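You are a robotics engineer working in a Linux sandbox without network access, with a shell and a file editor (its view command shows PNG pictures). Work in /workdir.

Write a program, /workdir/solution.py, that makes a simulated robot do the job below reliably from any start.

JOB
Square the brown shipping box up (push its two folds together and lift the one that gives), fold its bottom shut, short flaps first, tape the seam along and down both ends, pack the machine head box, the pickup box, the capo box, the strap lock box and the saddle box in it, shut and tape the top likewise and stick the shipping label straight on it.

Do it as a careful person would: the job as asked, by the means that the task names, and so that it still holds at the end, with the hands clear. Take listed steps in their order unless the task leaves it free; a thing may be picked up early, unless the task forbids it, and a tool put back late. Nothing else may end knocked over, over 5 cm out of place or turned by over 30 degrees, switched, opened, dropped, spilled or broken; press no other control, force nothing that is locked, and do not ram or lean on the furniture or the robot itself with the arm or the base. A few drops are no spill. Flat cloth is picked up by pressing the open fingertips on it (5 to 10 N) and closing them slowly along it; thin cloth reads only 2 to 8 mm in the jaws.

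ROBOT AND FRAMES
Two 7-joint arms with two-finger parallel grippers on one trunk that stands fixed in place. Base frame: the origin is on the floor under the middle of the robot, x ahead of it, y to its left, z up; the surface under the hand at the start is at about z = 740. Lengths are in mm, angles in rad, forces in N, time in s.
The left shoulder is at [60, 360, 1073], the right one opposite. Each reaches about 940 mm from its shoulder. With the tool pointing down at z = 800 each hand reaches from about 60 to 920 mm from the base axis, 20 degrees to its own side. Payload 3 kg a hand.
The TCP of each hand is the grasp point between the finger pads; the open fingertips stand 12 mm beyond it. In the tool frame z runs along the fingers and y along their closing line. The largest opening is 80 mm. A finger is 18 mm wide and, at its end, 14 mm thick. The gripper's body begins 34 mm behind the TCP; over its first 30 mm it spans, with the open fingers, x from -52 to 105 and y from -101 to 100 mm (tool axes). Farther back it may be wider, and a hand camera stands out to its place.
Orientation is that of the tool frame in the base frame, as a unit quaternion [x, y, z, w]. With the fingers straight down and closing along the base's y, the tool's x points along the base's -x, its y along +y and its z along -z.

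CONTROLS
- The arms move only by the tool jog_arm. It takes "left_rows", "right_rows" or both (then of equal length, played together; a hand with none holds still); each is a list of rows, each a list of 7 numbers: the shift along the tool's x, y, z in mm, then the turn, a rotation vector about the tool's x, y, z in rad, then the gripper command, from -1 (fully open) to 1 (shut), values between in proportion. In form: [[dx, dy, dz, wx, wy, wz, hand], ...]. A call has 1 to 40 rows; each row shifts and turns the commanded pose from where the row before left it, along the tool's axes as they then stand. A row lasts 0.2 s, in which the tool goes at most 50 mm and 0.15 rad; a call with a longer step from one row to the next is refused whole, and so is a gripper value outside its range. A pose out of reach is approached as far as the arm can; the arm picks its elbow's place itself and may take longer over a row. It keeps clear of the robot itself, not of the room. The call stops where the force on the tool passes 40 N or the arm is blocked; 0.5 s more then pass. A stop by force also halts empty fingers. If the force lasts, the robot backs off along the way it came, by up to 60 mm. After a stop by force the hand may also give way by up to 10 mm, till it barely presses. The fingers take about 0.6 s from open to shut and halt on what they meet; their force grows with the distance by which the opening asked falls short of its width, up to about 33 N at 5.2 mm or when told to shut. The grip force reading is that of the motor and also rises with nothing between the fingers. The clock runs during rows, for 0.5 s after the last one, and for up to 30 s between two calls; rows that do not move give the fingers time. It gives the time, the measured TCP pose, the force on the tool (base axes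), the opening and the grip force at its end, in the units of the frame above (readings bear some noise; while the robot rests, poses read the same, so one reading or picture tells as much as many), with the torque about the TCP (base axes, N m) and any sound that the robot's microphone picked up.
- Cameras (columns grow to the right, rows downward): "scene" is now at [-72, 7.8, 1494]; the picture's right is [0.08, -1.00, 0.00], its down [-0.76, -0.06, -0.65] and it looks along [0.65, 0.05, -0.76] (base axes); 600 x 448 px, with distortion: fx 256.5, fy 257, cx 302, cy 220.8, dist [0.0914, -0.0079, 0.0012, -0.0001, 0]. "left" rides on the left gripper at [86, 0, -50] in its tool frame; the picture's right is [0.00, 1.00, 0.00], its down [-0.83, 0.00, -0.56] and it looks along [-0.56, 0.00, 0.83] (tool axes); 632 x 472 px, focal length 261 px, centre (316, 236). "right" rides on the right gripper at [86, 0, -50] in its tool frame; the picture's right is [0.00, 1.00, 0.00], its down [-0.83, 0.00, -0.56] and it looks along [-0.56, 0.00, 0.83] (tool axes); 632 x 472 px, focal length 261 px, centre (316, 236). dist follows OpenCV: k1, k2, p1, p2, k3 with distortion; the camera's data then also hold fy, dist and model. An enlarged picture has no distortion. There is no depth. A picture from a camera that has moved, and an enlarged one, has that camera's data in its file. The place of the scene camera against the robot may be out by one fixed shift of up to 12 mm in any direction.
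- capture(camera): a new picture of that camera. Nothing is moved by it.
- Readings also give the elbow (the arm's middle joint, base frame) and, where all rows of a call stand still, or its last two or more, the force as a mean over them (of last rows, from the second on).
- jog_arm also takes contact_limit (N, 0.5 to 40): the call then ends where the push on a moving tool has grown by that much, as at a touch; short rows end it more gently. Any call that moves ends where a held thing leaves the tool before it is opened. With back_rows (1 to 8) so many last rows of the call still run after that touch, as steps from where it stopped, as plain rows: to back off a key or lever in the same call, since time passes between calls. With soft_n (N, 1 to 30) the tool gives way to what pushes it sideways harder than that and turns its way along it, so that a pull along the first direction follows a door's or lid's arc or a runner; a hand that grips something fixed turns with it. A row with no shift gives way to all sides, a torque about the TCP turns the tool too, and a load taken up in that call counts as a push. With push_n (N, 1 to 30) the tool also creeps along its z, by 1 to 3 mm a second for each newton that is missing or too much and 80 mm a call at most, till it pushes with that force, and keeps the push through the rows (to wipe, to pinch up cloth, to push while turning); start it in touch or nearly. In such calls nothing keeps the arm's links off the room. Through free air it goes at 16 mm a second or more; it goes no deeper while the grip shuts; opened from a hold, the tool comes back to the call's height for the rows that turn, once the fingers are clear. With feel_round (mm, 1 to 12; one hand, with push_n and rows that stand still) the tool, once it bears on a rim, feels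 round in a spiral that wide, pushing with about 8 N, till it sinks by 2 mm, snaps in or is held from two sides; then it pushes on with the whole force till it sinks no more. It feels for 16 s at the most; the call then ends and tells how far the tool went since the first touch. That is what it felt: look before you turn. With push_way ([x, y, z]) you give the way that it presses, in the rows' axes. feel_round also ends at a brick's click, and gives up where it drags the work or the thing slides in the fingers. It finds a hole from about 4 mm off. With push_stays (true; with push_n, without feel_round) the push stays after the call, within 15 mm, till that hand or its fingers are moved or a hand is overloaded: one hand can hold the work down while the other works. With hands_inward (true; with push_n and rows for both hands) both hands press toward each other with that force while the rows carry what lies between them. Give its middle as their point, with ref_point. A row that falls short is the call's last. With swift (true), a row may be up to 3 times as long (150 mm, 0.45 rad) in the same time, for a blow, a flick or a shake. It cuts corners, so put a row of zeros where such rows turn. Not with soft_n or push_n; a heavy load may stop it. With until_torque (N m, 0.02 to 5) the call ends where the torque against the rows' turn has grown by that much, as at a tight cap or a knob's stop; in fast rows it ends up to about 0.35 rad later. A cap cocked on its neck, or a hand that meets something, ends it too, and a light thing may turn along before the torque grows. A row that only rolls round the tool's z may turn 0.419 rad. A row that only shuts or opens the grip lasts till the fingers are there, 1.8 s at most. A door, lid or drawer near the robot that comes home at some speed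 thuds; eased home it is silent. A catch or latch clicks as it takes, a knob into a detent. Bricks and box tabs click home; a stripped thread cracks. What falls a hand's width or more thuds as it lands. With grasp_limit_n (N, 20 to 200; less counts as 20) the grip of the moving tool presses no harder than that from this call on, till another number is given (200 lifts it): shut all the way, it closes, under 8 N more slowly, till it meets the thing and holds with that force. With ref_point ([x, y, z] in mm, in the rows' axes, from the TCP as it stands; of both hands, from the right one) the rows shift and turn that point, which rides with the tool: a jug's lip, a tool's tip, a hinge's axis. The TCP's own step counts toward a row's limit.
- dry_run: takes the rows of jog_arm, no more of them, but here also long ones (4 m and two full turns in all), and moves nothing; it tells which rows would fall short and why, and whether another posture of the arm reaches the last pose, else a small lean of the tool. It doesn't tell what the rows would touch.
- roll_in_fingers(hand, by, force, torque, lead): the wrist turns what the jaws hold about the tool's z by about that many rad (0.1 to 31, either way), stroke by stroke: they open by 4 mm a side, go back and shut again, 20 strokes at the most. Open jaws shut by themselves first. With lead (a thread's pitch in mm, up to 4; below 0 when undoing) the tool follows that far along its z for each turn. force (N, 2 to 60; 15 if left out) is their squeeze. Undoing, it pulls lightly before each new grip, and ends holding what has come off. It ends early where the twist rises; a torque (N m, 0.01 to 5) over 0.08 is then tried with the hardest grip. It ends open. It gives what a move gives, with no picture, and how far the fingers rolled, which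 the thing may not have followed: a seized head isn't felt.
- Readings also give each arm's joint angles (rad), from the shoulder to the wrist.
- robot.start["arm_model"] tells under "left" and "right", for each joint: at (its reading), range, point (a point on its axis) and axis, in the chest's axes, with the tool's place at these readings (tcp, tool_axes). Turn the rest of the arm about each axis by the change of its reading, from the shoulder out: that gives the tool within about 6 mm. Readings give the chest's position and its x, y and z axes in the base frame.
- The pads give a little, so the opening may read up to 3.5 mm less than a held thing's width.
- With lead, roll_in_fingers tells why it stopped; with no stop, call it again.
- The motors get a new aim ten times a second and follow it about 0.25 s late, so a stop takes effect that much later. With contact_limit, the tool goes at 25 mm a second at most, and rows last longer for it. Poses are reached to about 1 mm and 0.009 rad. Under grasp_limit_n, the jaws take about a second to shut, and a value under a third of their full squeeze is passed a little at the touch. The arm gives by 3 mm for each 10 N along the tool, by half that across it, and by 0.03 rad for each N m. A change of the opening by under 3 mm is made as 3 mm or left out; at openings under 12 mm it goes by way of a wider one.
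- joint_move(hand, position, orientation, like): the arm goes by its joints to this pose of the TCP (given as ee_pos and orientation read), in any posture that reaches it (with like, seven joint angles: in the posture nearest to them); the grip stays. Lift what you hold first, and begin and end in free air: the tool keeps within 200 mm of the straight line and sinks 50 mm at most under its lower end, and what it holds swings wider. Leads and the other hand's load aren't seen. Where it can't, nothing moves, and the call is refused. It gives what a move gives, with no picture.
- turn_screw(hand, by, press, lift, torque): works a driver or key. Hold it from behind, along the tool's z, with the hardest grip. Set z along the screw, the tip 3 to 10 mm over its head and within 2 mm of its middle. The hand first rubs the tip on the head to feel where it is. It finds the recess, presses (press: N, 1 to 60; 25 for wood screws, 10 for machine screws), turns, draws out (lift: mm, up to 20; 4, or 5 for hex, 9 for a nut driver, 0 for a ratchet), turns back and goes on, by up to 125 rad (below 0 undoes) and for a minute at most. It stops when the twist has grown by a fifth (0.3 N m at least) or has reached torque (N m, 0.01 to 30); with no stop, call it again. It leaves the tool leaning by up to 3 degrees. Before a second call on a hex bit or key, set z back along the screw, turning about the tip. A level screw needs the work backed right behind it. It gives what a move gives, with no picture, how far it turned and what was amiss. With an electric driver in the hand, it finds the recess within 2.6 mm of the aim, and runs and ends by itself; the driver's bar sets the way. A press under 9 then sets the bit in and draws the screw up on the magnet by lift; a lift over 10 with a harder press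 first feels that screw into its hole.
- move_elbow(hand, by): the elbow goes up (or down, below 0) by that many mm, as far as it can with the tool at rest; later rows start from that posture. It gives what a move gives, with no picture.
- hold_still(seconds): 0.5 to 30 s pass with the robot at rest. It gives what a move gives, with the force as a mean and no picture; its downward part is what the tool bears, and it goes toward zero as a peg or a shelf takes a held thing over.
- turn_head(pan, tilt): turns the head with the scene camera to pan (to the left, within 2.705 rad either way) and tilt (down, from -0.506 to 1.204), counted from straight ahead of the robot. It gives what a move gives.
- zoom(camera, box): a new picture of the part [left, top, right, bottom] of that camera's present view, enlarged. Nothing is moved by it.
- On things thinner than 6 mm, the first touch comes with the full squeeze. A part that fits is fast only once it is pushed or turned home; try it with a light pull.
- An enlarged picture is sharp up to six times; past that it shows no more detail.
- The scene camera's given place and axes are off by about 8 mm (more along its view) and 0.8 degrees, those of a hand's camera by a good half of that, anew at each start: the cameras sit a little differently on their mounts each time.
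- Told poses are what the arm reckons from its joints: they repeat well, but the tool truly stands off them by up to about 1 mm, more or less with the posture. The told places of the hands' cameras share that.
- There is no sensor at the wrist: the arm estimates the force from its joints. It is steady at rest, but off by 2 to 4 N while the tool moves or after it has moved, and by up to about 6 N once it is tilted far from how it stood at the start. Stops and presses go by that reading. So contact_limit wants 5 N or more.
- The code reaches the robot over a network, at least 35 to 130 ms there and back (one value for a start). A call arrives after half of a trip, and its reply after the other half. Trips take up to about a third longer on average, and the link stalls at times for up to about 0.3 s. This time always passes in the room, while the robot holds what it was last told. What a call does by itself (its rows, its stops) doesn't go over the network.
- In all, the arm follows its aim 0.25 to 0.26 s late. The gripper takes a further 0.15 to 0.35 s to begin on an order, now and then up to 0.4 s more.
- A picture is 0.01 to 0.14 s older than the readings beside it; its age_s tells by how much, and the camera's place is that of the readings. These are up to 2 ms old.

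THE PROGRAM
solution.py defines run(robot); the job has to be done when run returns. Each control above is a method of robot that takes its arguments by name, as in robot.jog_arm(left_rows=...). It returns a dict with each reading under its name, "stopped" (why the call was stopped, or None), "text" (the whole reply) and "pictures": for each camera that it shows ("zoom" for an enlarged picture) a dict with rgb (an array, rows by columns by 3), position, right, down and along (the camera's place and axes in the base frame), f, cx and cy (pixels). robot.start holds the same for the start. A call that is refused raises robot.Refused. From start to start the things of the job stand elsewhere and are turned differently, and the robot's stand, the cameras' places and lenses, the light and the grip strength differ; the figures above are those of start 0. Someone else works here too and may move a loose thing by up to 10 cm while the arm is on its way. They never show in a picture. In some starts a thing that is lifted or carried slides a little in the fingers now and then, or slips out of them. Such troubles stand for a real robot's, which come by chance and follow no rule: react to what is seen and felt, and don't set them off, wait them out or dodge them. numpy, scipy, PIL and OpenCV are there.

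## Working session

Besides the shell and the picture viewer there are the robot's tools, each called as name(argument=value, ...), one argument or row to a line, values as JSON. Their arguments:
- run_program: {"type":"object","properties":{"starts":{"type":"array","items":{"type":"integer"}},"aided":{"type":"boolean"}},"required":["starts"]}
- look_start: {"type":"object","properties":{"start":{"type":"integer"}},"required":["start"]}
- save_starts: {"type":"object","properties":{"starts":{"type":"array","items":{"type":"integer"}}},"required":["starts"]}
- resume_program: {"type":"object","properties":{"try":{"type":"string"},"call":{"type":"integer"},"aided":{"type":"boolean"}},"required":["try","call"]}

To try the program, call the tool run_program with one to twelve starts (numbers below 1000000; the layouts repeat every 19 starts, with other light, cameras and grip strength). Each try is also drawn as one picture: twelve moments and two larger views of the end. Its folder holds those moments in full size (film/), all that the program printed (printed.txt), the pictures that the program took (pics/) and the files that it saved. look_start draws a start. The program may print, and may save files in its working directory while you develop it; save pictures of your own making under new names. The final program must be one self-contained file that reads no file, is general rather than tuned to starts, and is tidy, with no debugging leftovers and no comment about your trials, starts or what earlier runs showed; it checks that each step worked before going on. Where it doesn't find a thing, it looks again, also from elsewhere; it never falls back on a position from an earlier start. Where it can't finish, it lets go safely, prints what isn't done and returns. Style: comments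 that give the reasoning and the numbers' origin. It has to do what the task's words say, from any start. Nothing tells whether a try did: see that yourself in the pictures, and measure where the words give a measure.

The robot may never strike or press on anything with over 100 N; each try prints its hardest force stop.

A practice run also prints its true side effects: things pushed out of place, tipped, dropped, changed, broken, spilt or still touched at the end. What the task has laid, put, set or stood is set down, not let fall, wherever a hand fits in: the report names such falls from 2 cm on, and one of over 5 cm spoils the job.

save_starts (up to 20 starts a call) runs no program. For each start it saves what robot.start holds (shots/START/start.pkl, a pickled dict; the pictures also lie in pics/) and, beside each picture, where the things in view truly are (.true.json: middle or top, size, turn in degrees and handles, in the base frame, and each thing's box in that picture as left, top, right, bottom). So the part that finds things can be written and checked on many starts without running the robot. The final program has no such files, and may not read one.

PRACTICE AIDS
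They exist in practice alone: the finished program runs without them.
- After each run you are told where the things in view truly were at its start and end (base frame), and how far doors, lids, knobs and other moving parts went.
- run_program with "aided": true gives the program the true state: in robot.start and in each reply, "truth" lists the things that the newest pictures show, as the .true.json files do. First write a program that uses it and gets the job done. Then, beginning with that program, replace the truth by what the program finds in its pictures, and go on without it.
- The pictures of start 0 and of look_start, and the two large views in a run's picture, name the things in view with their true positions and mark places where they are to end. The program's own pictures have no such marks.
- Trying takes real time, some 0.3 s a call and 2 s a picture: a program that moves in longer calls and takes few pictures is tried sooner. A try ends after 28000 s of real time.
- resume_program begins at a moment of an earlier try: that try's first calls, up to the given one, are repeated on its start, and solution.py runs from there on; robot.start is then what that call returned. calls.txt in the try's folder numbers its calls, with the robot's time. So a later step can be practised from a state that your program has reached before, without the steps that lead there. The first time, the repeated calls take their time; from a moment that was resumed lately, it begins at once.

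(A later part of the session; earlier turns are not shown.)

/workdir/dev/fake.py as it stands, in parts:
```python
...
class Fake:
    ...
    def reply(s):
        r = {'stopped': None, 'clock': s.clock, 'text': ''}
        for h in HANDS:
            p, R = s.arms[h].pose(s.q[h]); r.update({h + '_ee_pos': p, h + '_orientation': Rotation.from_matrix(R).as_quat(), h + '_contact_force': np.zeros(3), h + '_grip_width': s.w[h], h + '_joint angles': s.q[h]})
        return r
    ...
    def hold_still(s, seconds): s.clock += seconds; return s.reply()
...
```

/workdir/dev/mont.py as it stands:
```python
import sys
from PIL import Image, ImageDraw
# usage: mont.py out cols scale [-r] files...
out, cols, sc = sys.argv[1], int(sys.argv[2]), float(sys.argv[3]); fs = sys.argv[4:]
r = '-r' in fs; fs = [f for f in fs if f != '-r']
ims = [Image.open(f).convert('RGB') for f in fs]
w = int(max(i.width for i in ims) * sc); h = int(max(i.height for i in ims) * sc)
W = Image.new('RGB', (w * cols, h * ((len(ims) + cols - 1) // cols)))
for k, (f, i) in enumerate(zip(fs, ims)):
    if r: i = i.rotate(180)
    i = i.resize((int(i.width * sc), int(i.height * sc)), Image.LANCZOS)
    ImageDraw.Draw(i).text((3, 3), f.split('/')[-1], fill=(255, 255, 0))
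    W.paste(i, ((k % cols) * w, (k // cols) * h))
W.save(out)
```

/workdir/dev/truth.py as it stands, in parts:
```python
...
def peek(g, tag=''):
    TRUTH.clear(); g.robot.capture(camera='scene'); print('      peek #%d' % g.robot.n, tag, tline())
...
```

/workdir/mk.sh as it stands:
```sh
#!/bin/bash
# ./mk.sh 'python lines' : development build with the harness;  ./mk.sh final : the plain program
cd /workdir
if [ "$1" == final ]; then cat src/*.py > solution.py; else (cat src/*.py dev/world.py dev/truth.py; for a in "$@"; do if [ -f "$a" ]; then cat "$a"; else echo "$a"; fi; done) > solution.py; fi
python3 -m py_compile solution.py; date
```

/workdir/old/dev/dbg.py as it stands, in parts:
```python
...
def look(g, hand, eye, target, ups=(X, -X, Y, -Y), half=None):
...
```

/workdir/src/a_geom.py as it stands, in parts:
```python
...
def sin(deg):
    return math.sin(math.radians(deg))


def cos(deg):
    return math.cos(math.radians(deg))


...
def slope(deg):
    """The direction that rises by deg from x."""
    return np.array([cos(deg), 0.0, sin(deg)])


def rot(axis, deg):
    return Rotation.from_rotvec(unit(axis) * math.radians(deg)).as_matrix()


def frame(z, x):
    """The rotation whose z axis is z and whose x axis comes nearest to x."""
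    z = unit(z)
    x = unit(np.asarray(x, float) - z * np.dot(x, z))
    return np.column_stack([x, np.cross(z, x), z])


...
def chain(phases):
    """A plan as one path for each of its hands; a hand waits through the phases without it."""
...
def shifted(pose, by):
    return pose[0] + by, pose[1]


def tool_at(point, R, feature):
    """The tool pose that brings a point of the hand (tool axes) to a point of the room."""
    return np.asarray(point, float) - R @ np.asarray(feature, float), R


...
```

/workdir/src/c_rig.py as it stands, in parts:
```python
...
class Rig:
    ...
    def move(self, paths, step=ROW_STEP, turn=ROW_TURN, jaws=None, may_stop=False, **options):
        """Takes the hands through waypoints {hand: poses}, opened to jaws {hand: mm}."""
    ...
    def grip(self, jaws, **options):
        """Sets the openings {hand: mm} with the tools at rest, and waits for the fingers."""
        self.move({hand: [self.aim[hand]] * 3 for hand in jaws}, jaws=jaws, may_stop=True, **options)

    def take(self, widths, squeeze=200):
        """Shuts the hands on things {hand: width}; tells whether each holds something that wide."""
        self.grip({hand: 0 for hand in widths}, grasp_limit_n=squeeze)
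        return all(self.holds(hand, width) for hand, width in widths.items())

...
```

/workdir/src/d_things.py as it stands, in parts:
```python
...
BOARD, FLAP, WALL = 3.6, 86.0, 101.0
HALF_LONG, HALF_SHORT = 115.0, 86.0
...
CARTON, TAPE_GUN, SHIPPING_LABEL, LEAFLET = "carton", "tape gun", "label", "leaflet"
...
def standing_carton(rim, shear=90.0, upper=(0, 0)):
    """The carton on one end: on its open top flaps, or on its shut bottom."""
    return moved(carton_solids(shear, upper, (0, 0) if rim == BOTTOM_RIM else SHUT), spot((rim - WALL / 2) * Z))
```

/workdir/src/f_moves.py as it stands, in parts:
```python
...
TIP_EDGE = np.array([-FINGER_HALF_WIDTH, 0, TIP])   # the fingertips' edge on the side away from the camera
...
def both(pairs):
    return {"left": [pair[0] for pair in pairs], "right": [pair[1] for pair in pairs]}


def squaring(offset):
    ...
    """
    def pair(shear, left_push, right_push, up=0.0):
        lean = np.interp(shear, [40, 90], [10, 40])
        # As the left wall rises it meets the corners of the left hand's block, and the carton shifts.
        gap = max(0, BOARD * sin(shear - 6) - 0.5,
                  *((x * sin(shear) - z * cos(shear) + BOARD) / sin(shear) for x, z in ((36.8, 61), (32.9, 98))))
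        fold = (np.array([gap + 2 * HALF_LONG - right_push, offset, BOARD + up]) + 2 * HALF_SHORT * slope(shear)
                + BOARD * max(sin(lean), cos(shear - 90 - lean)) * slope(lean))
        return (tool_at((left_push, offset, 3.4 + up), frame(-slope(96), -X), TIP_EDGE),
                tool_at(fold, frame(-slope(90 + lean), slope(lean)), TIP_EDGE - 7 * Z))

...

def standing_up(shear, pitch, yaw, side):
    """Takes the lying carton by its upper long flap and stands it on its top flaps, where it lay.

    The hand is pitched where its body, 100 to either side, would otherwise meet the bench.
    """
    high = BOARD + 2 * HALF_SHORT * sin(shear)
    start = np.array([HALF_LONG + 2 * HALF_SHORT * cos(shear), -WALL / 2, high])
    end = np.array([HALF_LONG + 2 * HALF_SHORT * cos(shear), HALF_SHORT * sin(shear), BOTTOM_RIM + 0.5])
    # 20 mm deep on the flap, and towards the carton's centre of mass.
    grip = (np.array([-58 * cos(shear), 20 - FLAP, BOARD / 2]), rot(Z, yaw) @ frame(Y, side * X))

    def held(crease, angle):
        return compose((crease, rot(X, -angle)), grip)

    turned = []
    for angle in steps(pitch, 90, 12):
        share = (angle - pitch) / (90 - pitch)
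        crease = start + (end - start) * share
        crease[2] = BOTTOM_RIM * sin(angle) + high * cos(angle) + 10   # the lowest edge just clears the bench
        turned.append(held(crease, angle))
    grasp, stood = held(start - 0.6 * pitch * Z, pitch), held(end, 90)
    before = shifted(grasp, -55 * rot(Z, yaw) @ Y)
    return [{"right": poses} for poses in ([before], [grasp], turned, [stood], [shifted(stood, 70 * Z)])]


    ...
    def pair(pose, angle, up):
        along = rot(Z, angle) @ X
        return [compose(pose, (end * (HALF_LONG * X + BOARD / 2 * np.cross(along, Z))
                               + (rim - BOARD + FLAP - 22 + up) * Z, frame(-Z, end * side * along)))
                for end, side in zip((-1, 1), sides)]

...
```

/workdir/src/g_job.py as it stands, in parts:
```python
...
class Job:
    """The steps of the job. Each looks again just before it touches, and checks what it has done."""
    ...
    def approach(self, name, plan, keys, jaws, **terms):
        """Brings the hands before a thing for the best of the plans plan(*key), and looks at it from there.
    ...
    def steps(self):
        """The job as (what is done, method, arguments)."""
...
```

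```bash
cd /workdir; python3 - <<'EOF'
p='src/f_moves.py'; s=open(p).read()
a=s.index("    def pair(shear, left_push, right_push, up=0.0):"); b=s.index("def standing_up(")
s=s[:a]+'''    def pair(shear, left_push, right_push, up=0.0, shift=0.0):
        lean = np.interp(shear, [40, 90], [10, 40])
        # As the left wall rises it meets the corners of the left hand's block, and the carton shifts.
        gap = max(0, BOARD * sin(shear - 6) - 0.5,
                  *((x * sin(shear) - z * cos(shear) + BOARD) / sin(shear) for x, z in ((36.8, 61), (32.9, 98))))
        shift = max(shift, gap)
        fold = (np.array([shift + 2 * HALF_LONG - right_push, offset, BOARD + up]) + 2 * HALF_SHORT * slope(shear)
                + BOARD * max(sin(lean), cos(shear - 90 - lean)) * slope(lean))
        return (tool_at((shift - gap + left_push, offset, 3.4 + up), frame(-slope(96), -X), TIP_EDGE),
                tool_at(fold, frame(-slope(90 + lean), slope(lean)), TIP_EDGE - 7 * Z))

    start = [(2, -2), (2, 0), (2, 2), (2, 4), (3, 4), (4, 4), (5, 4), (6, 4), (6, 6), (6, 8), (6, 9), (6, 9)]
    rise = [(a, np.interp(a, [6, 20, 45], [9, 3, 1.5])) for a in [*range(8, 20, 2), *range(20, 102, 3)]]
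    # While the right finger bears down on it, the carton cannot slide back: it does so as it gets flat.
    back = [pair(a, 0, np.interp(a, [35, 45, 101], [-8, -1, -2]), shift=np.interp(a, [36, 65], [0, 42]))
            for a in range(96, 34, -4)]
    return [both([pair(2, -6, -6, 110)]), both([pair(2, -6, -6, 45)]), both([pair(2, -6, -6)]),
            both([pair(a, push, push) for a, push in start + rise]),
            both(back + [(shifted(back[-1][0], 120 * Z), shifted(back[-1][1], 60 * Z + 20 * X))])]


'''+s[b:]
open(p,'w').write(s)
EOF
./mk.sh 'aid()' 'UNTIL=5' 'FROM=(51,1)' 'def before(job, i): PEEK[0] = i == 4'
```

```text
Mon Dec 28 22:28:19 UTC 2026
```

resume_program(
  try="runs/051_start6",
  call=4,
  aided=true,
)

```text
start 6: the program ran to its end; ended at 113 s after 65 calls; force stops 1, the hardest at 47 N; side effects: post carton left bottom is still touched; post carton front bottom is still touched; post carton right bottom is still touched; picture: runs/053_start6/film.png
truly, at the start (base frame, mm): brown shipping box middle [535.0, 171.0, 742.0], turned -90.0 degrees; machine head box middle [726.0, 376.0, 759.0], turned -90.0 degrees; brown shipping box inside top [490.0, 171.0, 829.0], turned -90.0 degrees; pickup box middle [411.0, 440.0, 758.0], turned -83.0 degrees; capo box middle [594.0, 447.0, 754.0], turned -87.0 degrees; strap lock box middle [798.0, 248.0, 755.0], turned -62.0 degrees; saddle box middle [821.0, 36.0, 752.0], turned -68.0 degrees; shipping label middle [680.0, -380.0, 815.0], turned -90.0 degrees; brown shipping box back wall middle [535.0, -1.0, 752.0], turned to 178.0 degrees (shut 90.0, open 0.0); red tape gun middle [548.0, -216.0, 769.0], turned 2.0 degrees; brown shipping box back bottom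 flap middle [441.0, -1.0, 752.0], turned to 0.0 degrees (shut 90.0, open 0.0); brown shipping box back top flap middle [629.0, -1.0, 752.0], turned to 0.0 degrees (shut 90.0, open 0.0); brown shipping box left bottom flap middle [445.0, 200.0, 749.0], turned to 0.0 degrees (shut 90.0, open 0.0); brown shipping box front bottom flap middle [441.0, 171.0, 742.0], turned to 0.0 degrees (shut 90.0, open 0.0); brown shipping box left wall middle [535.0, 200.0, 749.0], turned to 2.0 degrees (shut 90.0, open 0.0); brown shipping box front top flap middle [629.0, 171.0, 742.0], turned to 0.0 degrees (shut 90.0, open 0.0)
truly, at the end (base frame, mm): brown shipping box middle [538.0, 24.0, 877.0], turned -7.0 degrees; machine head box middle [726.0, 376.0, 759.0], turned -90.0 degrees; brown shipping box inside top [549.0, 111.0, 922.0], turned -7.0 degrees; pickup box middle [411.0, 440.0, 758.0], turned -83.0 degrees; capo box middle [594.0, 447.0, 754.0], turned -87.0 degrees; strap lock box middle [798.0, 248.0, 755.0], turned -62.0 degrees; saddle box middle [821.0, 36.0, 752.0], turned -68.0 degrees; shipping label middle [680.0, -380.0, 815.0], turned -90.0 degrees; brown shipping box left bottom flap middle [495.0, 90.0, 967.0], turned to 8.2 degrees (shut 90.0, open 0.0); brown shipping box front bottom flap middle [538.0, 20.0, 972.0], turned to -5.2 degrees (shut 90.0, open 0.0); brown shipping box left wall middle [491.0, 95.0, 877.0], turned to 44.8 degrees (shut 90.0, open 0.0); brown shipping box right bottom flap middle [721.0, 64.0, 968.0], turned to 1.9 degrees (shut 90.0, open 0.0); brown shipping box right wall middle [722.0, 63.0, 877.0], turned to 44.8 degrees (shut 90.0, open 0.0); brown shipping box back bottom flap middle [675.0, 134.0, 972.0], turned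 to -0.3 degrees (shut 90.0, open 0.0); brown shipping box front top flap middle [538.0, 25.0, 783.0], turned to 0.3 degrees (shut 90.0, open 0.0); brown shipping box back wall middle [675.0, 134.0, 877.0], turned to 135.2 degrees (shut 90.0, open 0.0)
truly, parts that move: brown shipping box back wall turns from 90 (shut) to 0 (open) degrees: 178 at the start, 84.7 to 178 on the way, 135.2 at the end; brown shipping box back bottom flap turns from 90 (shut) to 0 (open) degrees: 0 at the start, -8.2 to 0.1 on the way, -0.3 at the end; brown shipping box back top flap turns from 90 (shut) to 0 (open) degrees: 0 at the start, -0.2 to 0 on the way, -0.2 at the end; brown shipping box left bottom flap turns from 90 (shut) to 0 (open) degrees: 0 at the start, 0 to 8.3 on the way, 8.2 at the end; brown shipping box front bottom flap turns from 90 (shut) to 0 (open) degrees: 0 at the start, -5.2 to 0.8 on the way, -5.2 at the end; brown shipping box left wall turns from 90 (shut) to 0 (open) degrees: 2 at the start, 2 to 95.4 on the way, 44.8 at the end; brown shipping box front top flap turns from 90 (shut) to 0 (open) degrees: 0 at the start, -0.3 to 0.3 on the way, 0.3 at the end; brown shipping box left top flap turns from 90 (shut) to 0 (open) degrees: 0 at the start, -1.1 to 0 on the way, -1.1 at the end
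4 -0.1 -0.2] w50.2 | r F[-0.4 -0.7 -0.1] d[-0.5  0.1 -0.4] w50.5
   look #44 carton moved [0. 0.] 0.0 BOX [467.0, 148.0, 877.0] y-90.0 t90 lw:38.2 rw:38.2
    77 #45 move(chain([over, down]), step=25) l F[1.5 0.  0. ] d[-0.5 -0.3  0.2] w50.2 | r F[ 1.3  0.1 -0.4] d[ 0.1 -0.   0. ] w50.5
    79 #46 if not take({"left": BOARD, "right l F[1.5 0.3 0.3] d[-0.5 -0.2  0.2] w3.3 | r F[ 1.2 -0.1 -0.2] d[ 0.  -0.1  0.2] w3.3
    86 #47 move(racked, step=20, turn=0.1)    l F[-0.4  0.2 -1.9] d[0.9 0.5 0.3] w3.3 | r F[ 1.8 -1.1  0.1] d[-1.   0.  -0.4] w3.3
    86 #48 move(stood)                        l F[-0.9  0.4 -0.6] d[0.5 0.4 0.3] w3.3 | r F[1.2 0.1 0.9] d[-1.3  0.1  0.1] w3.3
    88 #49 grip({"left": 40, "right": 40})    l F[ 0.   0.  -0.4] d[0.6 0.5 0.2] w40.3 | r F[0.4 0.2 0.3] d[-1.2  0.1  0.1] w40.3
    89 #50 move(away)                         l F[-0.8 -0.2  0. ] d[ 0.4 -0.5 -0.1] w40.3 | r F[-0.2 -0.8  0.7] d[-1.2 -0.1 -0.2] w40.3
   look #53 carton moved [-0.6 -0.7] -0.2 BOX [469.0, 6.0, 877.0] y-48.0 t90 lw:90.2 rw:90.2
== step 4 at call 53, clock 89, real 152: fold its bottom shut
   plan (-1,) 0.5
    97 #57 key = self.ready({key: within(befo l F[0.2 1.7 0. ] d[ 0.1  0.4 -0.1] w50.5 | r F[ 0.6 -1.   2.6] d[-0.  -0.3 -0.2] w0.0
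   look #60 carton moved [0. 0.] 0.0 BOX [469.0, 6.0, 877.0] y-48.0 t90 lw:90.2 rw:90.2
    99 #61 move(chain([over, down]), step=25) l F[-0.7  1.   0.5] d[ 0.3  0.1 -0.4] w50.5 | r F[ 0.8 -0.6  0.9] d[-0.4 -0.2 -0.4] w0.0
      peek #62  BOX [469.0, 6.0, 877.0] y-48.0 t90 lw:90.2 rw:90.2
   101 #63 if not take({"left": BOARD}):      l F[-0.9  0.9  0.5] d[ 0.3  0.2 -0.2] w3.3
   106 #64 move(push, step=8)                 r F[ 0.1 -0.8  2.9] d[ 0.  -0.2 -0.2] w0.0
      peek #65  BOX [501.0, 53.0, 877.0] y-20.0 t90 lw:61.9 rw:61.9
   108 #66 grip({"left": 80})                 l F[-1.4  1.1 -0.3] d[ 0.3  0.2 -0.2] w79.9
   NOTE #67 jog_arm ['stopped in row 22 (left hand): the force on the tool passed its limit at 47 N (the readings are from after the stop); the commanded pose is now the measured one']
   113 #67 move(hook, step=10)                l F[-2.2  3.4  6.3] d[0. 0. 0.] w79.9
      peek #68  BOX [538.0, 24.0, 878.0] y-7.0 t90 fbf:-5.2 lbf:8.2 lw:44.8 rbf:1.9 rw:44.8
FAILED stopped in row 22 (left hand): the force on the tool passed its limit at 47 N (the readings are from after the stop); the commanded pose is now the measured one
      peek #69 end BOX [538.0, 24.0, 877.0] y-7.0 t90 fbf:-5.2 lbf:8.2 lw:44.8 rbf:1.9 rw:44.8
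```

```bash
cd /workdir; cut -c1-200 runs/053_start6/printed.txt | head -32; sh dev/last.sh 2>/dev/null; cat dev/last.sh; ls runs/053_start6/pics | grep png | tr '\n' ' '; python3 dev/mont.py /tmp/m.png 3 1 runs/053_start6/pics/0{58,59,60,62,65,68}_*.png
```

```text
resumed at clock 5.2 saved 5.2
== step 1 at call 4, clock 5, real 0: open the flat carton
   plan (0,) 0.6
    17 #9 key = self.ready({key: within(befo l F[-0.2 -0.7 -0.3] d[-0.3  0.3 -0.1] w39.9 | r F[ 1.  -0.1  0. ] d[ 0.3 -0.1 -0.2] w10.2
   look #12 carton moved [0. 0.] 0.0 BOX [535.0, 171.0, 742.0] y-90.0 t0 lw:2 rw:2
    18 #13 move(chain([over, near]))          l F[ 1.   0.6 -0.2] d[ 0.1  0.2 -0.9] w39.9 | r F[ 0.3 -0.3  0.2] d[0.1 0.2 0. ] w10.2
    21 #14 move(down, contact_limit=12)       l F[0.5 0.4 0.1] d[-0.7  0.1  0.1] w39.9 | r F[0.5 0.4 0.5] d[ 0.1 -0.4 -0.2] w10.2
    31 #16 move(push)                         l F[ 0.7 10.   2.7] d[0.7 3.7 1.2] w39.9 | r F[-1.2 -3.9 10.7] d[ 1.2 -0.2  5.3] w10.2
    36 #17 move(away)                         l F[-0.2 -1.4 -0.5] d[-0.8  0.3 -0.7] w39.9 | r F[ 0.5  0.2 -0.7] d[-0.4  0.5 -0.5] w10.2
   look #20 carton moved [ 6. -1.] 0.0 BOX [534.0, 165.0, 742.0] y-90.0 t0 lw:28.1 rw:28.1
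== step 2 at call 20, clock 36, real 48: stand it bottom up
   plan (20, 0, 1) 1.1
    48 #26 key = self.ready({key: within(befo r F[ 0.9  0.1 -3. ] d[-0.2  0.1 -0.4] w60.4
   look #29 carton moved [0. 0.] 0.0 BOX [534.0, 165.0, 742.0] y-90.0 t0 lw:28.1 rw:28.1
    49 #30 move(chain([before, grasp]), step= r F[ 0.1  1.  -2.7] d[ 0.4 -0.1  0.3] w60.4
    51 #31 if not take({"right": BOARD}):     r F[ 0.7  0.5 -3.3] d[ 0.2 -0.3  0.4] w3.3
    57 #32 move(turned, step=20, turn=0.08)   r F[ 0.2 -0.5 -0.5] d[-0.8  0.2  0.8] w3.3
    58 #33 move(stood, step=5)                r F[ 0.7 -0.6  1.2] d[ 0.5 -0.2  0.7] w3.3
    59 #34 grip({"right": 30})                r F[ 0.  -0.7  0.3] d[ 0.2 -0.2 -0.2] w30.4
    60 #35 move(away)                         r F[ 1.  -0.7 -0.3] d[-0.3 -0.   0.2] w30.4
   look #38 carton moved [  8.7 -12. ] 0.0 BOX [467.0, 148.0, 877.0] y-90.0 t90 lw:38.2 rw:38.2
== step 3 at call 38, clock 60, real 86: set it square
   plan (1, 1) 1.5
    75 #41 key = self.ready({key: within(befo l F[-0.2 -0.4 -0.2] d[-0.4 -0.1 -0.2] w50.2 | r F[-0.4 -0.7 -0.1] d[-0.5  0.1 -0.4] w50.5
   look #44 carton moved [0. 0.] 0.0 BOX [467.0, 148.0, 877.0] y-90.0 t90 lw:38.2 rw:38.2
    77 #45 move(chain([over, down]), step=25) l F[1.5 0.  0. ] d[-0.5 -0.3  0.2] w50.2 | r F[ 1.3  0.1 -0.4] d[ 0.1 -0.   0. ] w50.5
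    79 #46 if not take({"left": BOARD, "right l F[1.5 0.3 0.3] d[-0.5 -0.2  0.2] w3.3 | r F[ 1.2 -0.1 -0.2] d[ 0.  -0.1  0.2] w3.3
    86 #47 move(racked, step=20, turn=0.1)    l F[-0.4  0.2 -1.9] d[0.9 0.5 0.3] w3.3 | r F[ 1.8 -1.1  0.1] d[-1.   0.  -0.4] w3.3
    86 #48 move(stood)                        l F[-0.9  0.4 -0.6] d[0.5 0.4 0.3] w3.3 | r F[1.2 0.1 0.9] d[-1.3  0.1  0.1] w3.3
    88 #49 grip({"left": 40, "right": 40})    l F[ 0.   0.  -0.4] d[0.6 0.5 0.2] w40.3 | r F[0.4 0.2 0.3] d[-1.2  0.1  0.1] w40.3
    89 #50 move(away)                         l F[-0.8 -0.2  0. ] d[ 0.4 -0.5 -0.1] w40.3 | r F[-0.2 -0.8  0.7] d[-1.2 -0.1 -0.2] w40.3
   look #53 carton moved [-0.6 -0.7] -0.2 BOX [469.0, 6.0, 877.0] y-48.0 t90 lw:90.2 rw:90.2
#!/bin/bash
# last.sh N cols scale [pattern]: montage of the last N pictures of the latest run
d=$(ls -d /workdir/runs/* | tail -n 1); python3 /workdir/dev/mont.py /tmp/m.png $2 $3 $(ls $d/pics/*${4}*.png | sort -V | tail -n $1)
005_scene.png 013_zoom.png 014_zoom.png 015_zoom.png 023_zoom.png 024_zoom.png 025_zoom.png 034_zoom.png 035_zoom.png 036_zoom.png 044_zoom.png 045_zoom.png 046_zoom.png 051_zoom.png 052_zoom.png 053_zoom.png 062_zoom.png 063_zoom.png 064_zoom.png 070_zoom.png 071_zoom.png 072_zoom.png 075_scene.png 079_scene.png 083_scene.png 084_scene.png Traceback (most recent call last):
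  File "/workdir/dev/mont.py", line 6, in <module>
    ims = [Image.open(f).convert('RGB') for f in fs]
           ~~~~~~~~~~^^^
    fp = builtins.open(filename, "rb")
FileNotFoundError: [Errno 2] No such file or directory: 'runs/053_start6/pics/058_*.png'
```

View /tmp/m.png

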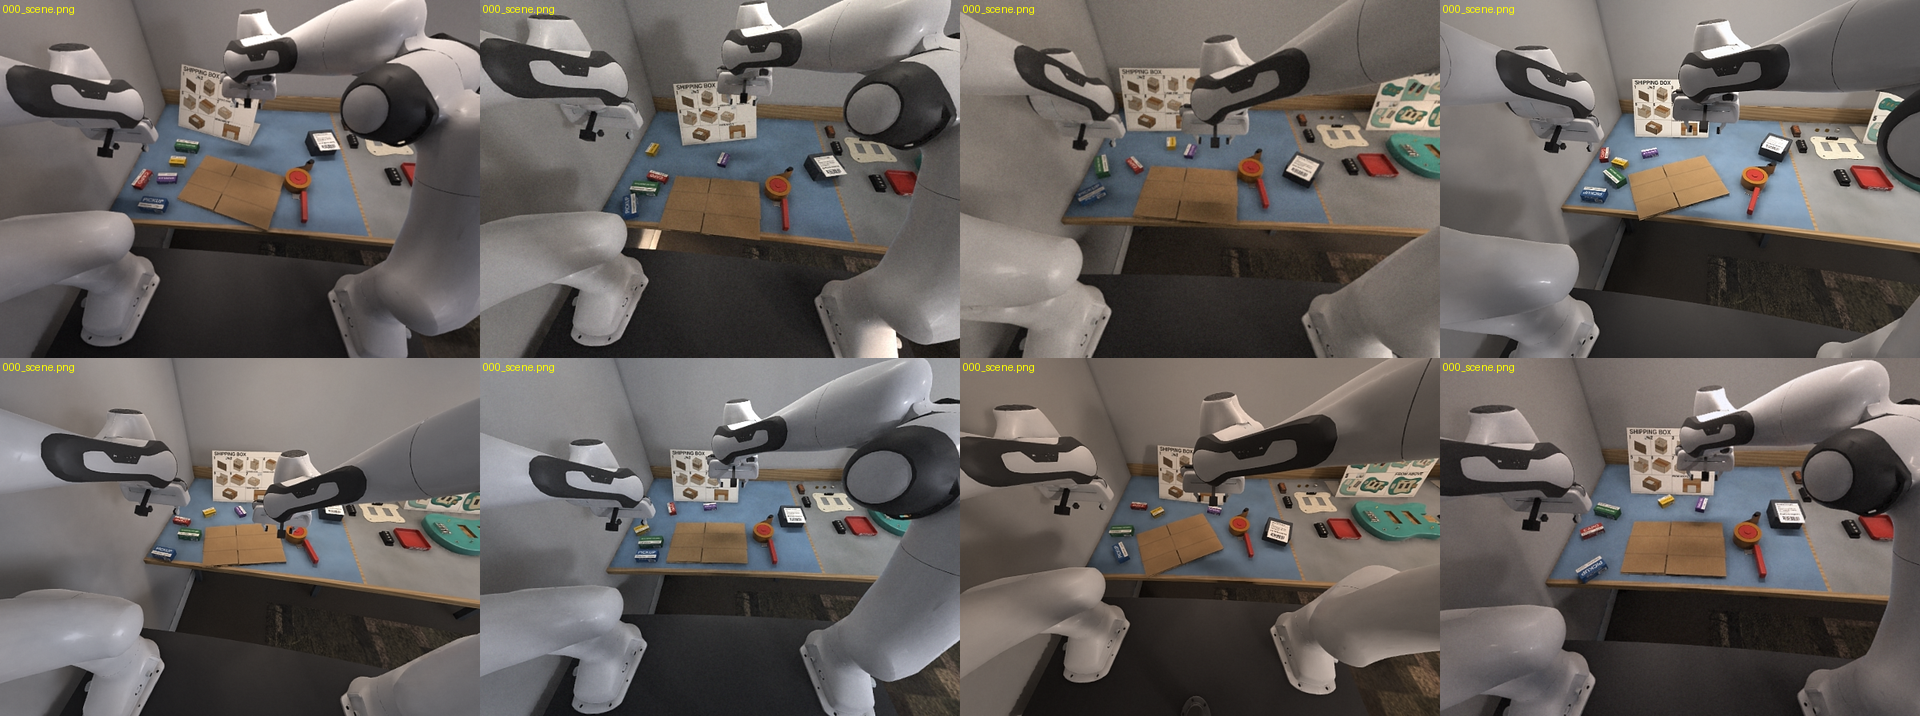

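```bash
cd /workdir; sh dev/last.sh 15 5 0.62
```

```text
(no output)
```

View /tmp/m.png

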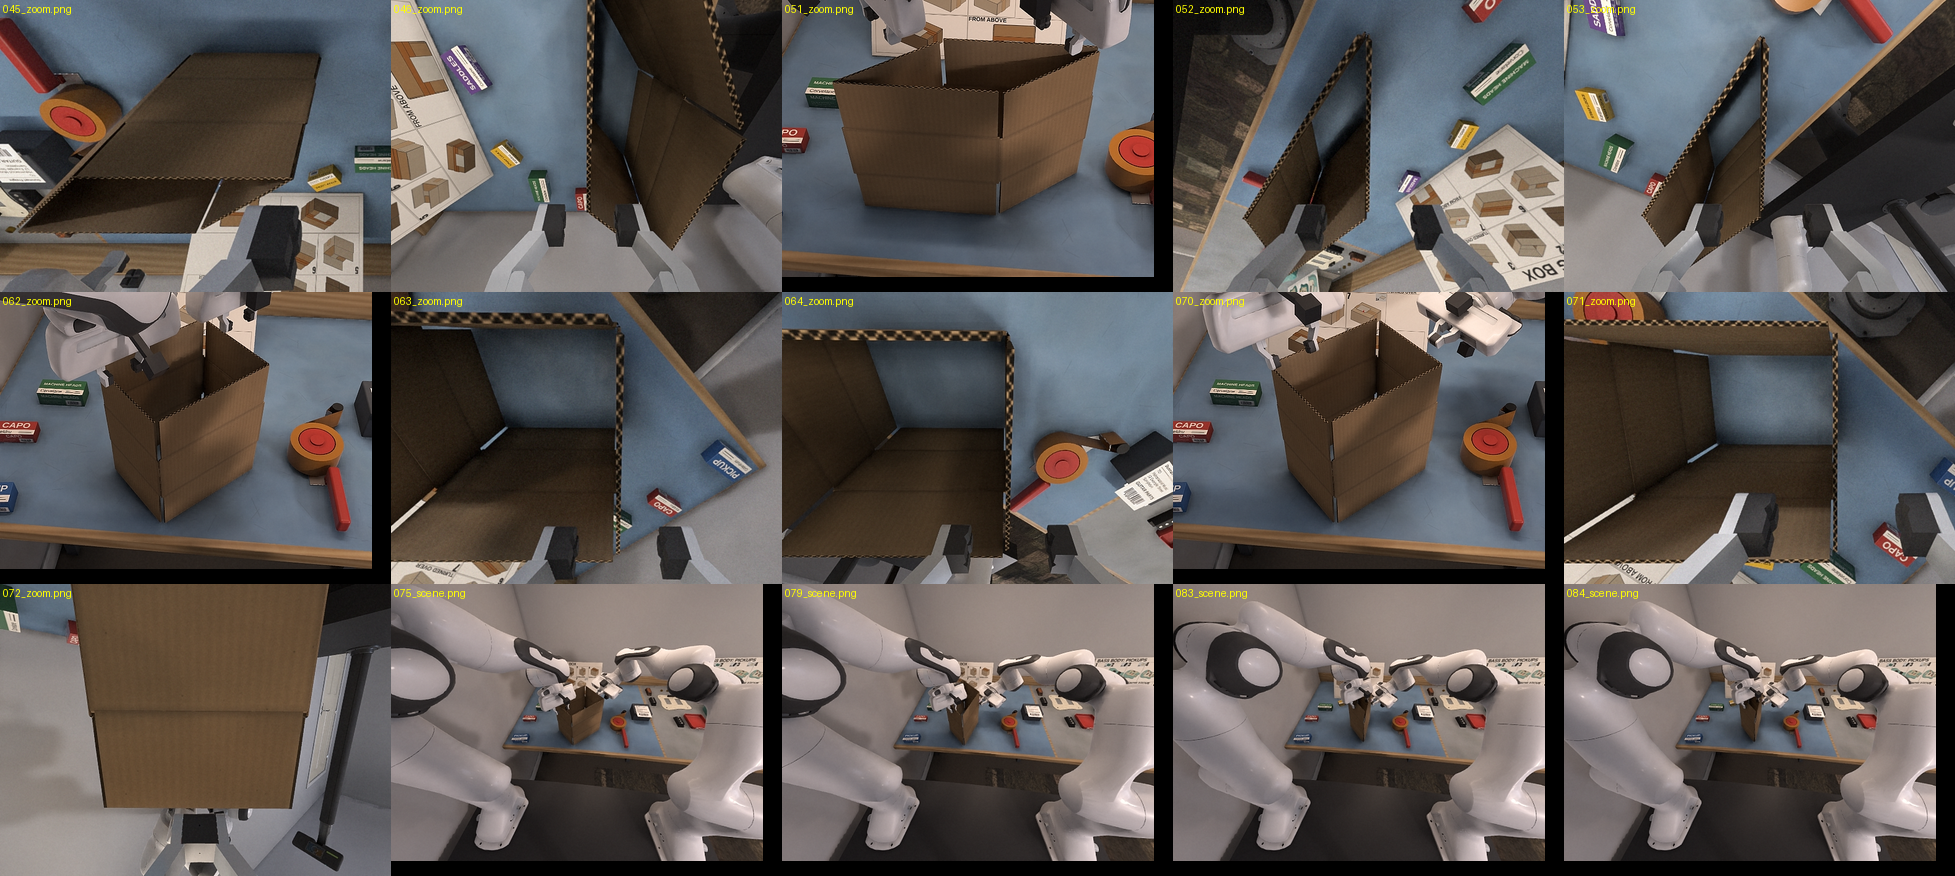

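```bash
cd /workdir; cat > /tmp/t.py <<'EOF'
def set_square(self, rim, beyond):
    rig = self.rig
    for beyond, back in ((134, 110), (150, 110), (160, 110)):
        def plan(*sides):
            def pair(angle, up):
                along = rot(Z, angle) @ X
                return [(end * (HALF_LONG * X + BOARD / 2 * np.cross(along, Z)) + (rim - BOARD + FLAP - 22 + up) * Z, frame(-Z, end * side * along)) for end, side in zip((-1, 1), sides)]
            s = self.shear
            return [both([pair(s, 90)]), both([pair(s, 0)]), both([pair(a, 4) for a in [*steps(s, beyond, 20), *steps(beyond, back, 20)]] + [pair(back, 0)]), both([pair(back, 70)])]
        _, (over, down, racked, away) = self.approach(CARTON, plan, [(1, 1), (1, -1), (-1, 1), (-1, -1)], {"left": 50, "right": 50})
        rig.move(chain([over, down]), step=25); rig.take({"left": BOARD, "right": BOARD})
        rig.move(racked, step=20, turn=0.1); print(rig.reply['left_torque'], rig.reply['right_torque'])
        rig.grip({"left": 80, "right": 80}); rig.move(away); peek(rig); rig.robot.hold_still(seconds=5); peek(rig)
        self.shear = self.sight.look(CARTON, lambda shear: standing_carton(rim, shear), 100.0)
Job.set_square = set_square
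EOF
./mk.sh 'aid()' 'UNTIL=3' 'SAVE=False' 'FROM=(53,3)' /tmp/t.py
```

```text
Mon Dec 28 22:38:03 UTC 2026
```

resume_program(
  try="runs/053_start6",
  call=38,
  aided=true,
)

```text
start 6: the program ran to its end; ended at 137 s after 53 calls; force stops 0; side effects: none; picture: runs/054_start6/film.png
truly, at the start (base frame, mm): brown shipping box middle [535.0, 171.0, 742.0], turned -90.0 degrees; machine head box middle [726.0, 376.0, 759.0], turned -90.0 degrees; brown shipping box inside top [490.0, 171.0, 829.0], turned -90.0 degrees; pickup box middle [411.0, 440.0, 758.0], turned -83.0 degrees; capo box middle [594.0, 447.0, 754.0], turned -87.0 degrees; strap lock box middle [798.0, 248.0, 755.0], turned -62.0 degrees; saddle box middle [821.0, 36.0, 752.0], turned -68.0 degrees; shipping label middle [680.0, -380.0, 815.0], turned -90.0 degrees; brown shipping box back wall middle [535.0, -1.0, 752.0], turned to 178.0 degrees (shut 90.0, open 0.0); red tape gun middle [548.0, -216.0, 769.0], turned 2.0 degrees; brown shipping box back bottom flap middle [441.0, -1.0, 752.0], turned to 0.0 degrees (shut 90.0, open 0.0); brown shipping box back top flap middle [629.0, -1.0, 752.0], turned to 0.0 degrees (shut 90.0, open 0.0); brown shipping box left bottom flap middle [445.0, 200.0, 749.0], turned to 0.0 degrees (shut 90.0, open 0.0); brown shipping box front bottom flap middle [441.0, 171.0, 742.0], turned to 0.0 degrees (shut 90.0, open 0.0); brown shipping box left wall middle [535.0, 200.0, 749.0], turned to 2.0 degrees (shut 90.0, open 0.0); brown shipping box front top flap middle [629.0, 171.0, 742.0], turned to 0.0 degrees (shut 90.0, open 0.0)
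truly, at the end (base frame, mm): brown shipping box middle [440.0, 38.0, 877.0], turned -70.0 degrees; machine head box middle [726.0, 376.0, 759.0], turned -90.0 degrees; brown shipping box inside top [522.0, 68.0, 922.0], turned -70.0 degrees; pickup box middle [411.0, 440.0, 758.0], turned -83.0 degrees; capo box middle [594.0, 447.0, 754.0], turned -87.0 degrees; strap lock box middle [798.0, 248.0, 755.0], turned -62.0 degrees; saddle box middle [821.0, 36.0, 752.0], turned -68.0 degrees; shipping label middle [680.0, -380.0, 815.0], turned -90.0 degrees; brown shipping box right bottom flap middle [557.0, -29.0, 968.0], turned to 0.4 degrees (shut 90.0, open 0.0); brown shipping box left bottom flap middle [477.0, 190.0, 968.0], turned to 0.2 degrees (shut 90.0, open 0.0); brown shipping box front bottom flap middle [440.0, 38.0, 972.0], turned to 0.1 degrees (shut 90.0, open 0.0); brown shipping box back bottom flap middle [594.0, 122.0, 972.0], turned to 0.0 degrees (shut 90.0, open 0.0); brown shipping box right wall middle [557.0, -29.0, 877.0], turned to 98.6 degrees (shut 90.0, open 0.0); brown shipping box left wall middle [477.0, 190.0, 877.0], turned to 98.6 degrees (shut 90.0, open 0.0); brown shipping box back wall middle [594.0, 122.0, 877.0], turned to 81.4 degrees (shut 90.0, open 0.0); brown shipping box right top flap middle [557.0, -29.0, 787.0], turned to 0.7 degrees (shut 90.0, open 0.0)
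truly, parts that move: brown shipping box back wall turns from 90 (shut) to 0 (open) degrees: 178 at the start, 69.9 to 178 on the way, 81.4 at the end; brown shipping box back bottom flap turns from 90 (shut) to 0 (open) degrees: 0 at the start, -8.2 to 0.1 on the way, 0 at the end; brown shipping box back top flap turns from 90 (shut) to 0 (open) degrees: 0 at the start, -0.2 to 0 on the way, -0.2 at the end; brown shipping box left bottom flap turns from 90 (shut) to 0 (open) degrees: 0 at the start, -0.5 to 0.2 on the way, 0.2 at the end; brown shipping box front bottom flap turns from 90 (shut) to 0 (open) degrees: 0 at the start, 0 to 0.1 on the way, 0.1 at the end; brown shipping box left wall turns from 90 (shut) to 0 (open) degrees: 2 at the start, 2 to 110.1 on the way, 98.6 at the end; brown shipping box front top flap turns from 90 (shut) to 0 (open) degrees: 0 at the start, 0 to 2 on the way, 1.4 at the end; brown shipping box left top flap turns from 90 (shut) to 0 (open) degrees: 0 at the start, -1.1 to 0 on the way, -1.1 at the end
moved [ 0.6 -0.7] 8.0 BOX [434.0, 70.0, 877.0] y-82.0 t90 lw:88.4 rw:88.4
   plan (1, 1) 1.5
    92 #58 key = self.ready({key: within(befo l F[ 1.4  0.4 -1. ] d[-0.1  0.2  0. ] w50.2 | r F[-0.5  0.4  0.3] d[0.  0.3 0.3] w49.8
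   look #61 carton moved [0. 0.] 0.0 BOX [434.0, 70.0, 877.0] y-82.0 t90 lw:88.4 rw:88.4
    94 #62 move(chain([over, down]), step=25) l F[-0.3 -0.4 -0.2] d[-0.   0.2  0.8] w50.2 | r F[-0.3 -0.3  0.6] d[-0.4  0.   0.4] w49.8
    95 #63 move(chain([over, down]), step=25) l F[-0.3 -0.5 -0.5] d[-0.4 -0.  -0.1] w3.3 | r F[-0.2  0.2  0.8] d[-0.1 -0.2  0. ] w3.3
   100 #64 move(racked, step=20, turn=0.1); p l F[-0.3 -0.2 -0.4] d[-0.3 -0.   0.2] w3.3 | r F[ 1.2 -0.3 -1.1] d[0.7 0.1 0.2] w3.3
[-0.1, -0.01, -0.12] [-0.09, 0.07, 0.12]
   103 #65 grip({"left": 80, "right": 80}); m l F[-0.1 -0.1  0.1] d[-0.3 -0.   0.3] w79.9 | r F[ 0.5 -0.5 -0.4] d[0.6 0.  0.2] w79.9
   104 #66 grip({"left": 80, "right": 80}); m l F[ 0.7 -0.7 -0.9] d[-0.6  0.2 -0.1] w79.9 | r F[ 1.1 -1.2  0.3] d[-0.1 -0.6 -0.3] w79.9
      peek #67  BOX [434.0, 52.0, 877.0] y-75.0 t90 lw:93.9 rw:93.9
      peek #69  BOX [434.0, 52.0, 877.0] y-75.0 t90 lw:93.9 rw:93.9
   look #72 carton moved [-1.1 -4. ] 7.0 BOX [434.0, 52.0, 877.0] y-75.0 t90 lw:93.9 rw:93.9
   plan (1, 1) 1.5
   118 #76 key = self.ready({key: within(befo l F[ 0.4 -0.6 -0.5] d[-0.2  0.6  0.5] w50.2 | r F[ 0.3 -0.3 -0.3] d[-0.1  0.3  0. ] w50.2
   look #79 carton moved [0. 0.] 0.0 BOX [434.0, 52.0, 877.0] y-75.0 t90 lw:93.9 rw:93.9
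   120 #80 move(chain([over, down]), step=25) l F[ 1.5  0.  -0.6] d[-0.2  0.3  0.4] w50.2 | r F[0.  0.  0.8] d[0.1 0.1 0.5] w50.2
   122 #81 move(chain([over, down]), step=25) l F[ 1.2 -0.6 -0.3] d[-0.3  0.2  0.3] w3.3 | r F[0.2 0.4 1.1] d[ 0.1  0.3 -0.3] w3.3
   127 #82 move(racked, step=20, turn=0.1); p l F[ 0.2  0.3 -0.2] d[0.1 0.4 0.4] w3.3 | r F[ 0.4 -0.5  1.1] d[-0.1  0.  -0.1] w3.3
[0.0, 0.17, -0.04] [-0.03, -0.07, 0.13]
   130 #83 grip({"left": 80, "right": 80}); m l F[ 0.4  0.1 -0.2] d[-0.5  0.4  0.6] w79.9 | r F[ 1.2 -0.4  0.1] d[0.  0.2 0. ] w79.9
   131 #84 grip({"left": 80, "right": 80}); m l F[ 0.6  0.1 -1.2] d[-0.1  0.4 -0.5] w79.9 | r F[ 0.7 -0.1 -0.7] d[ 0.4 -0.8 -0.4] w79.9
      peek #85  BOX [440.0, 38.0, 877.0] y-70.0 t90 lw:98.6 rw:98.6
      peek #87  BOX [440.0, 38.0, 877.0] y-70.0 t90 lw:98.6 rw:98.6
   look #90 carton moved [ 0.5 -0. ] 5.0 BOX [440.0, 38.0, 877.0] y-70.0 t90 lw:98.6 rw:98.6
      peek #91 end BOX [440.0, 38.0, 877.0] y-70.0 t90 lw:98.6 rw:98.6
```

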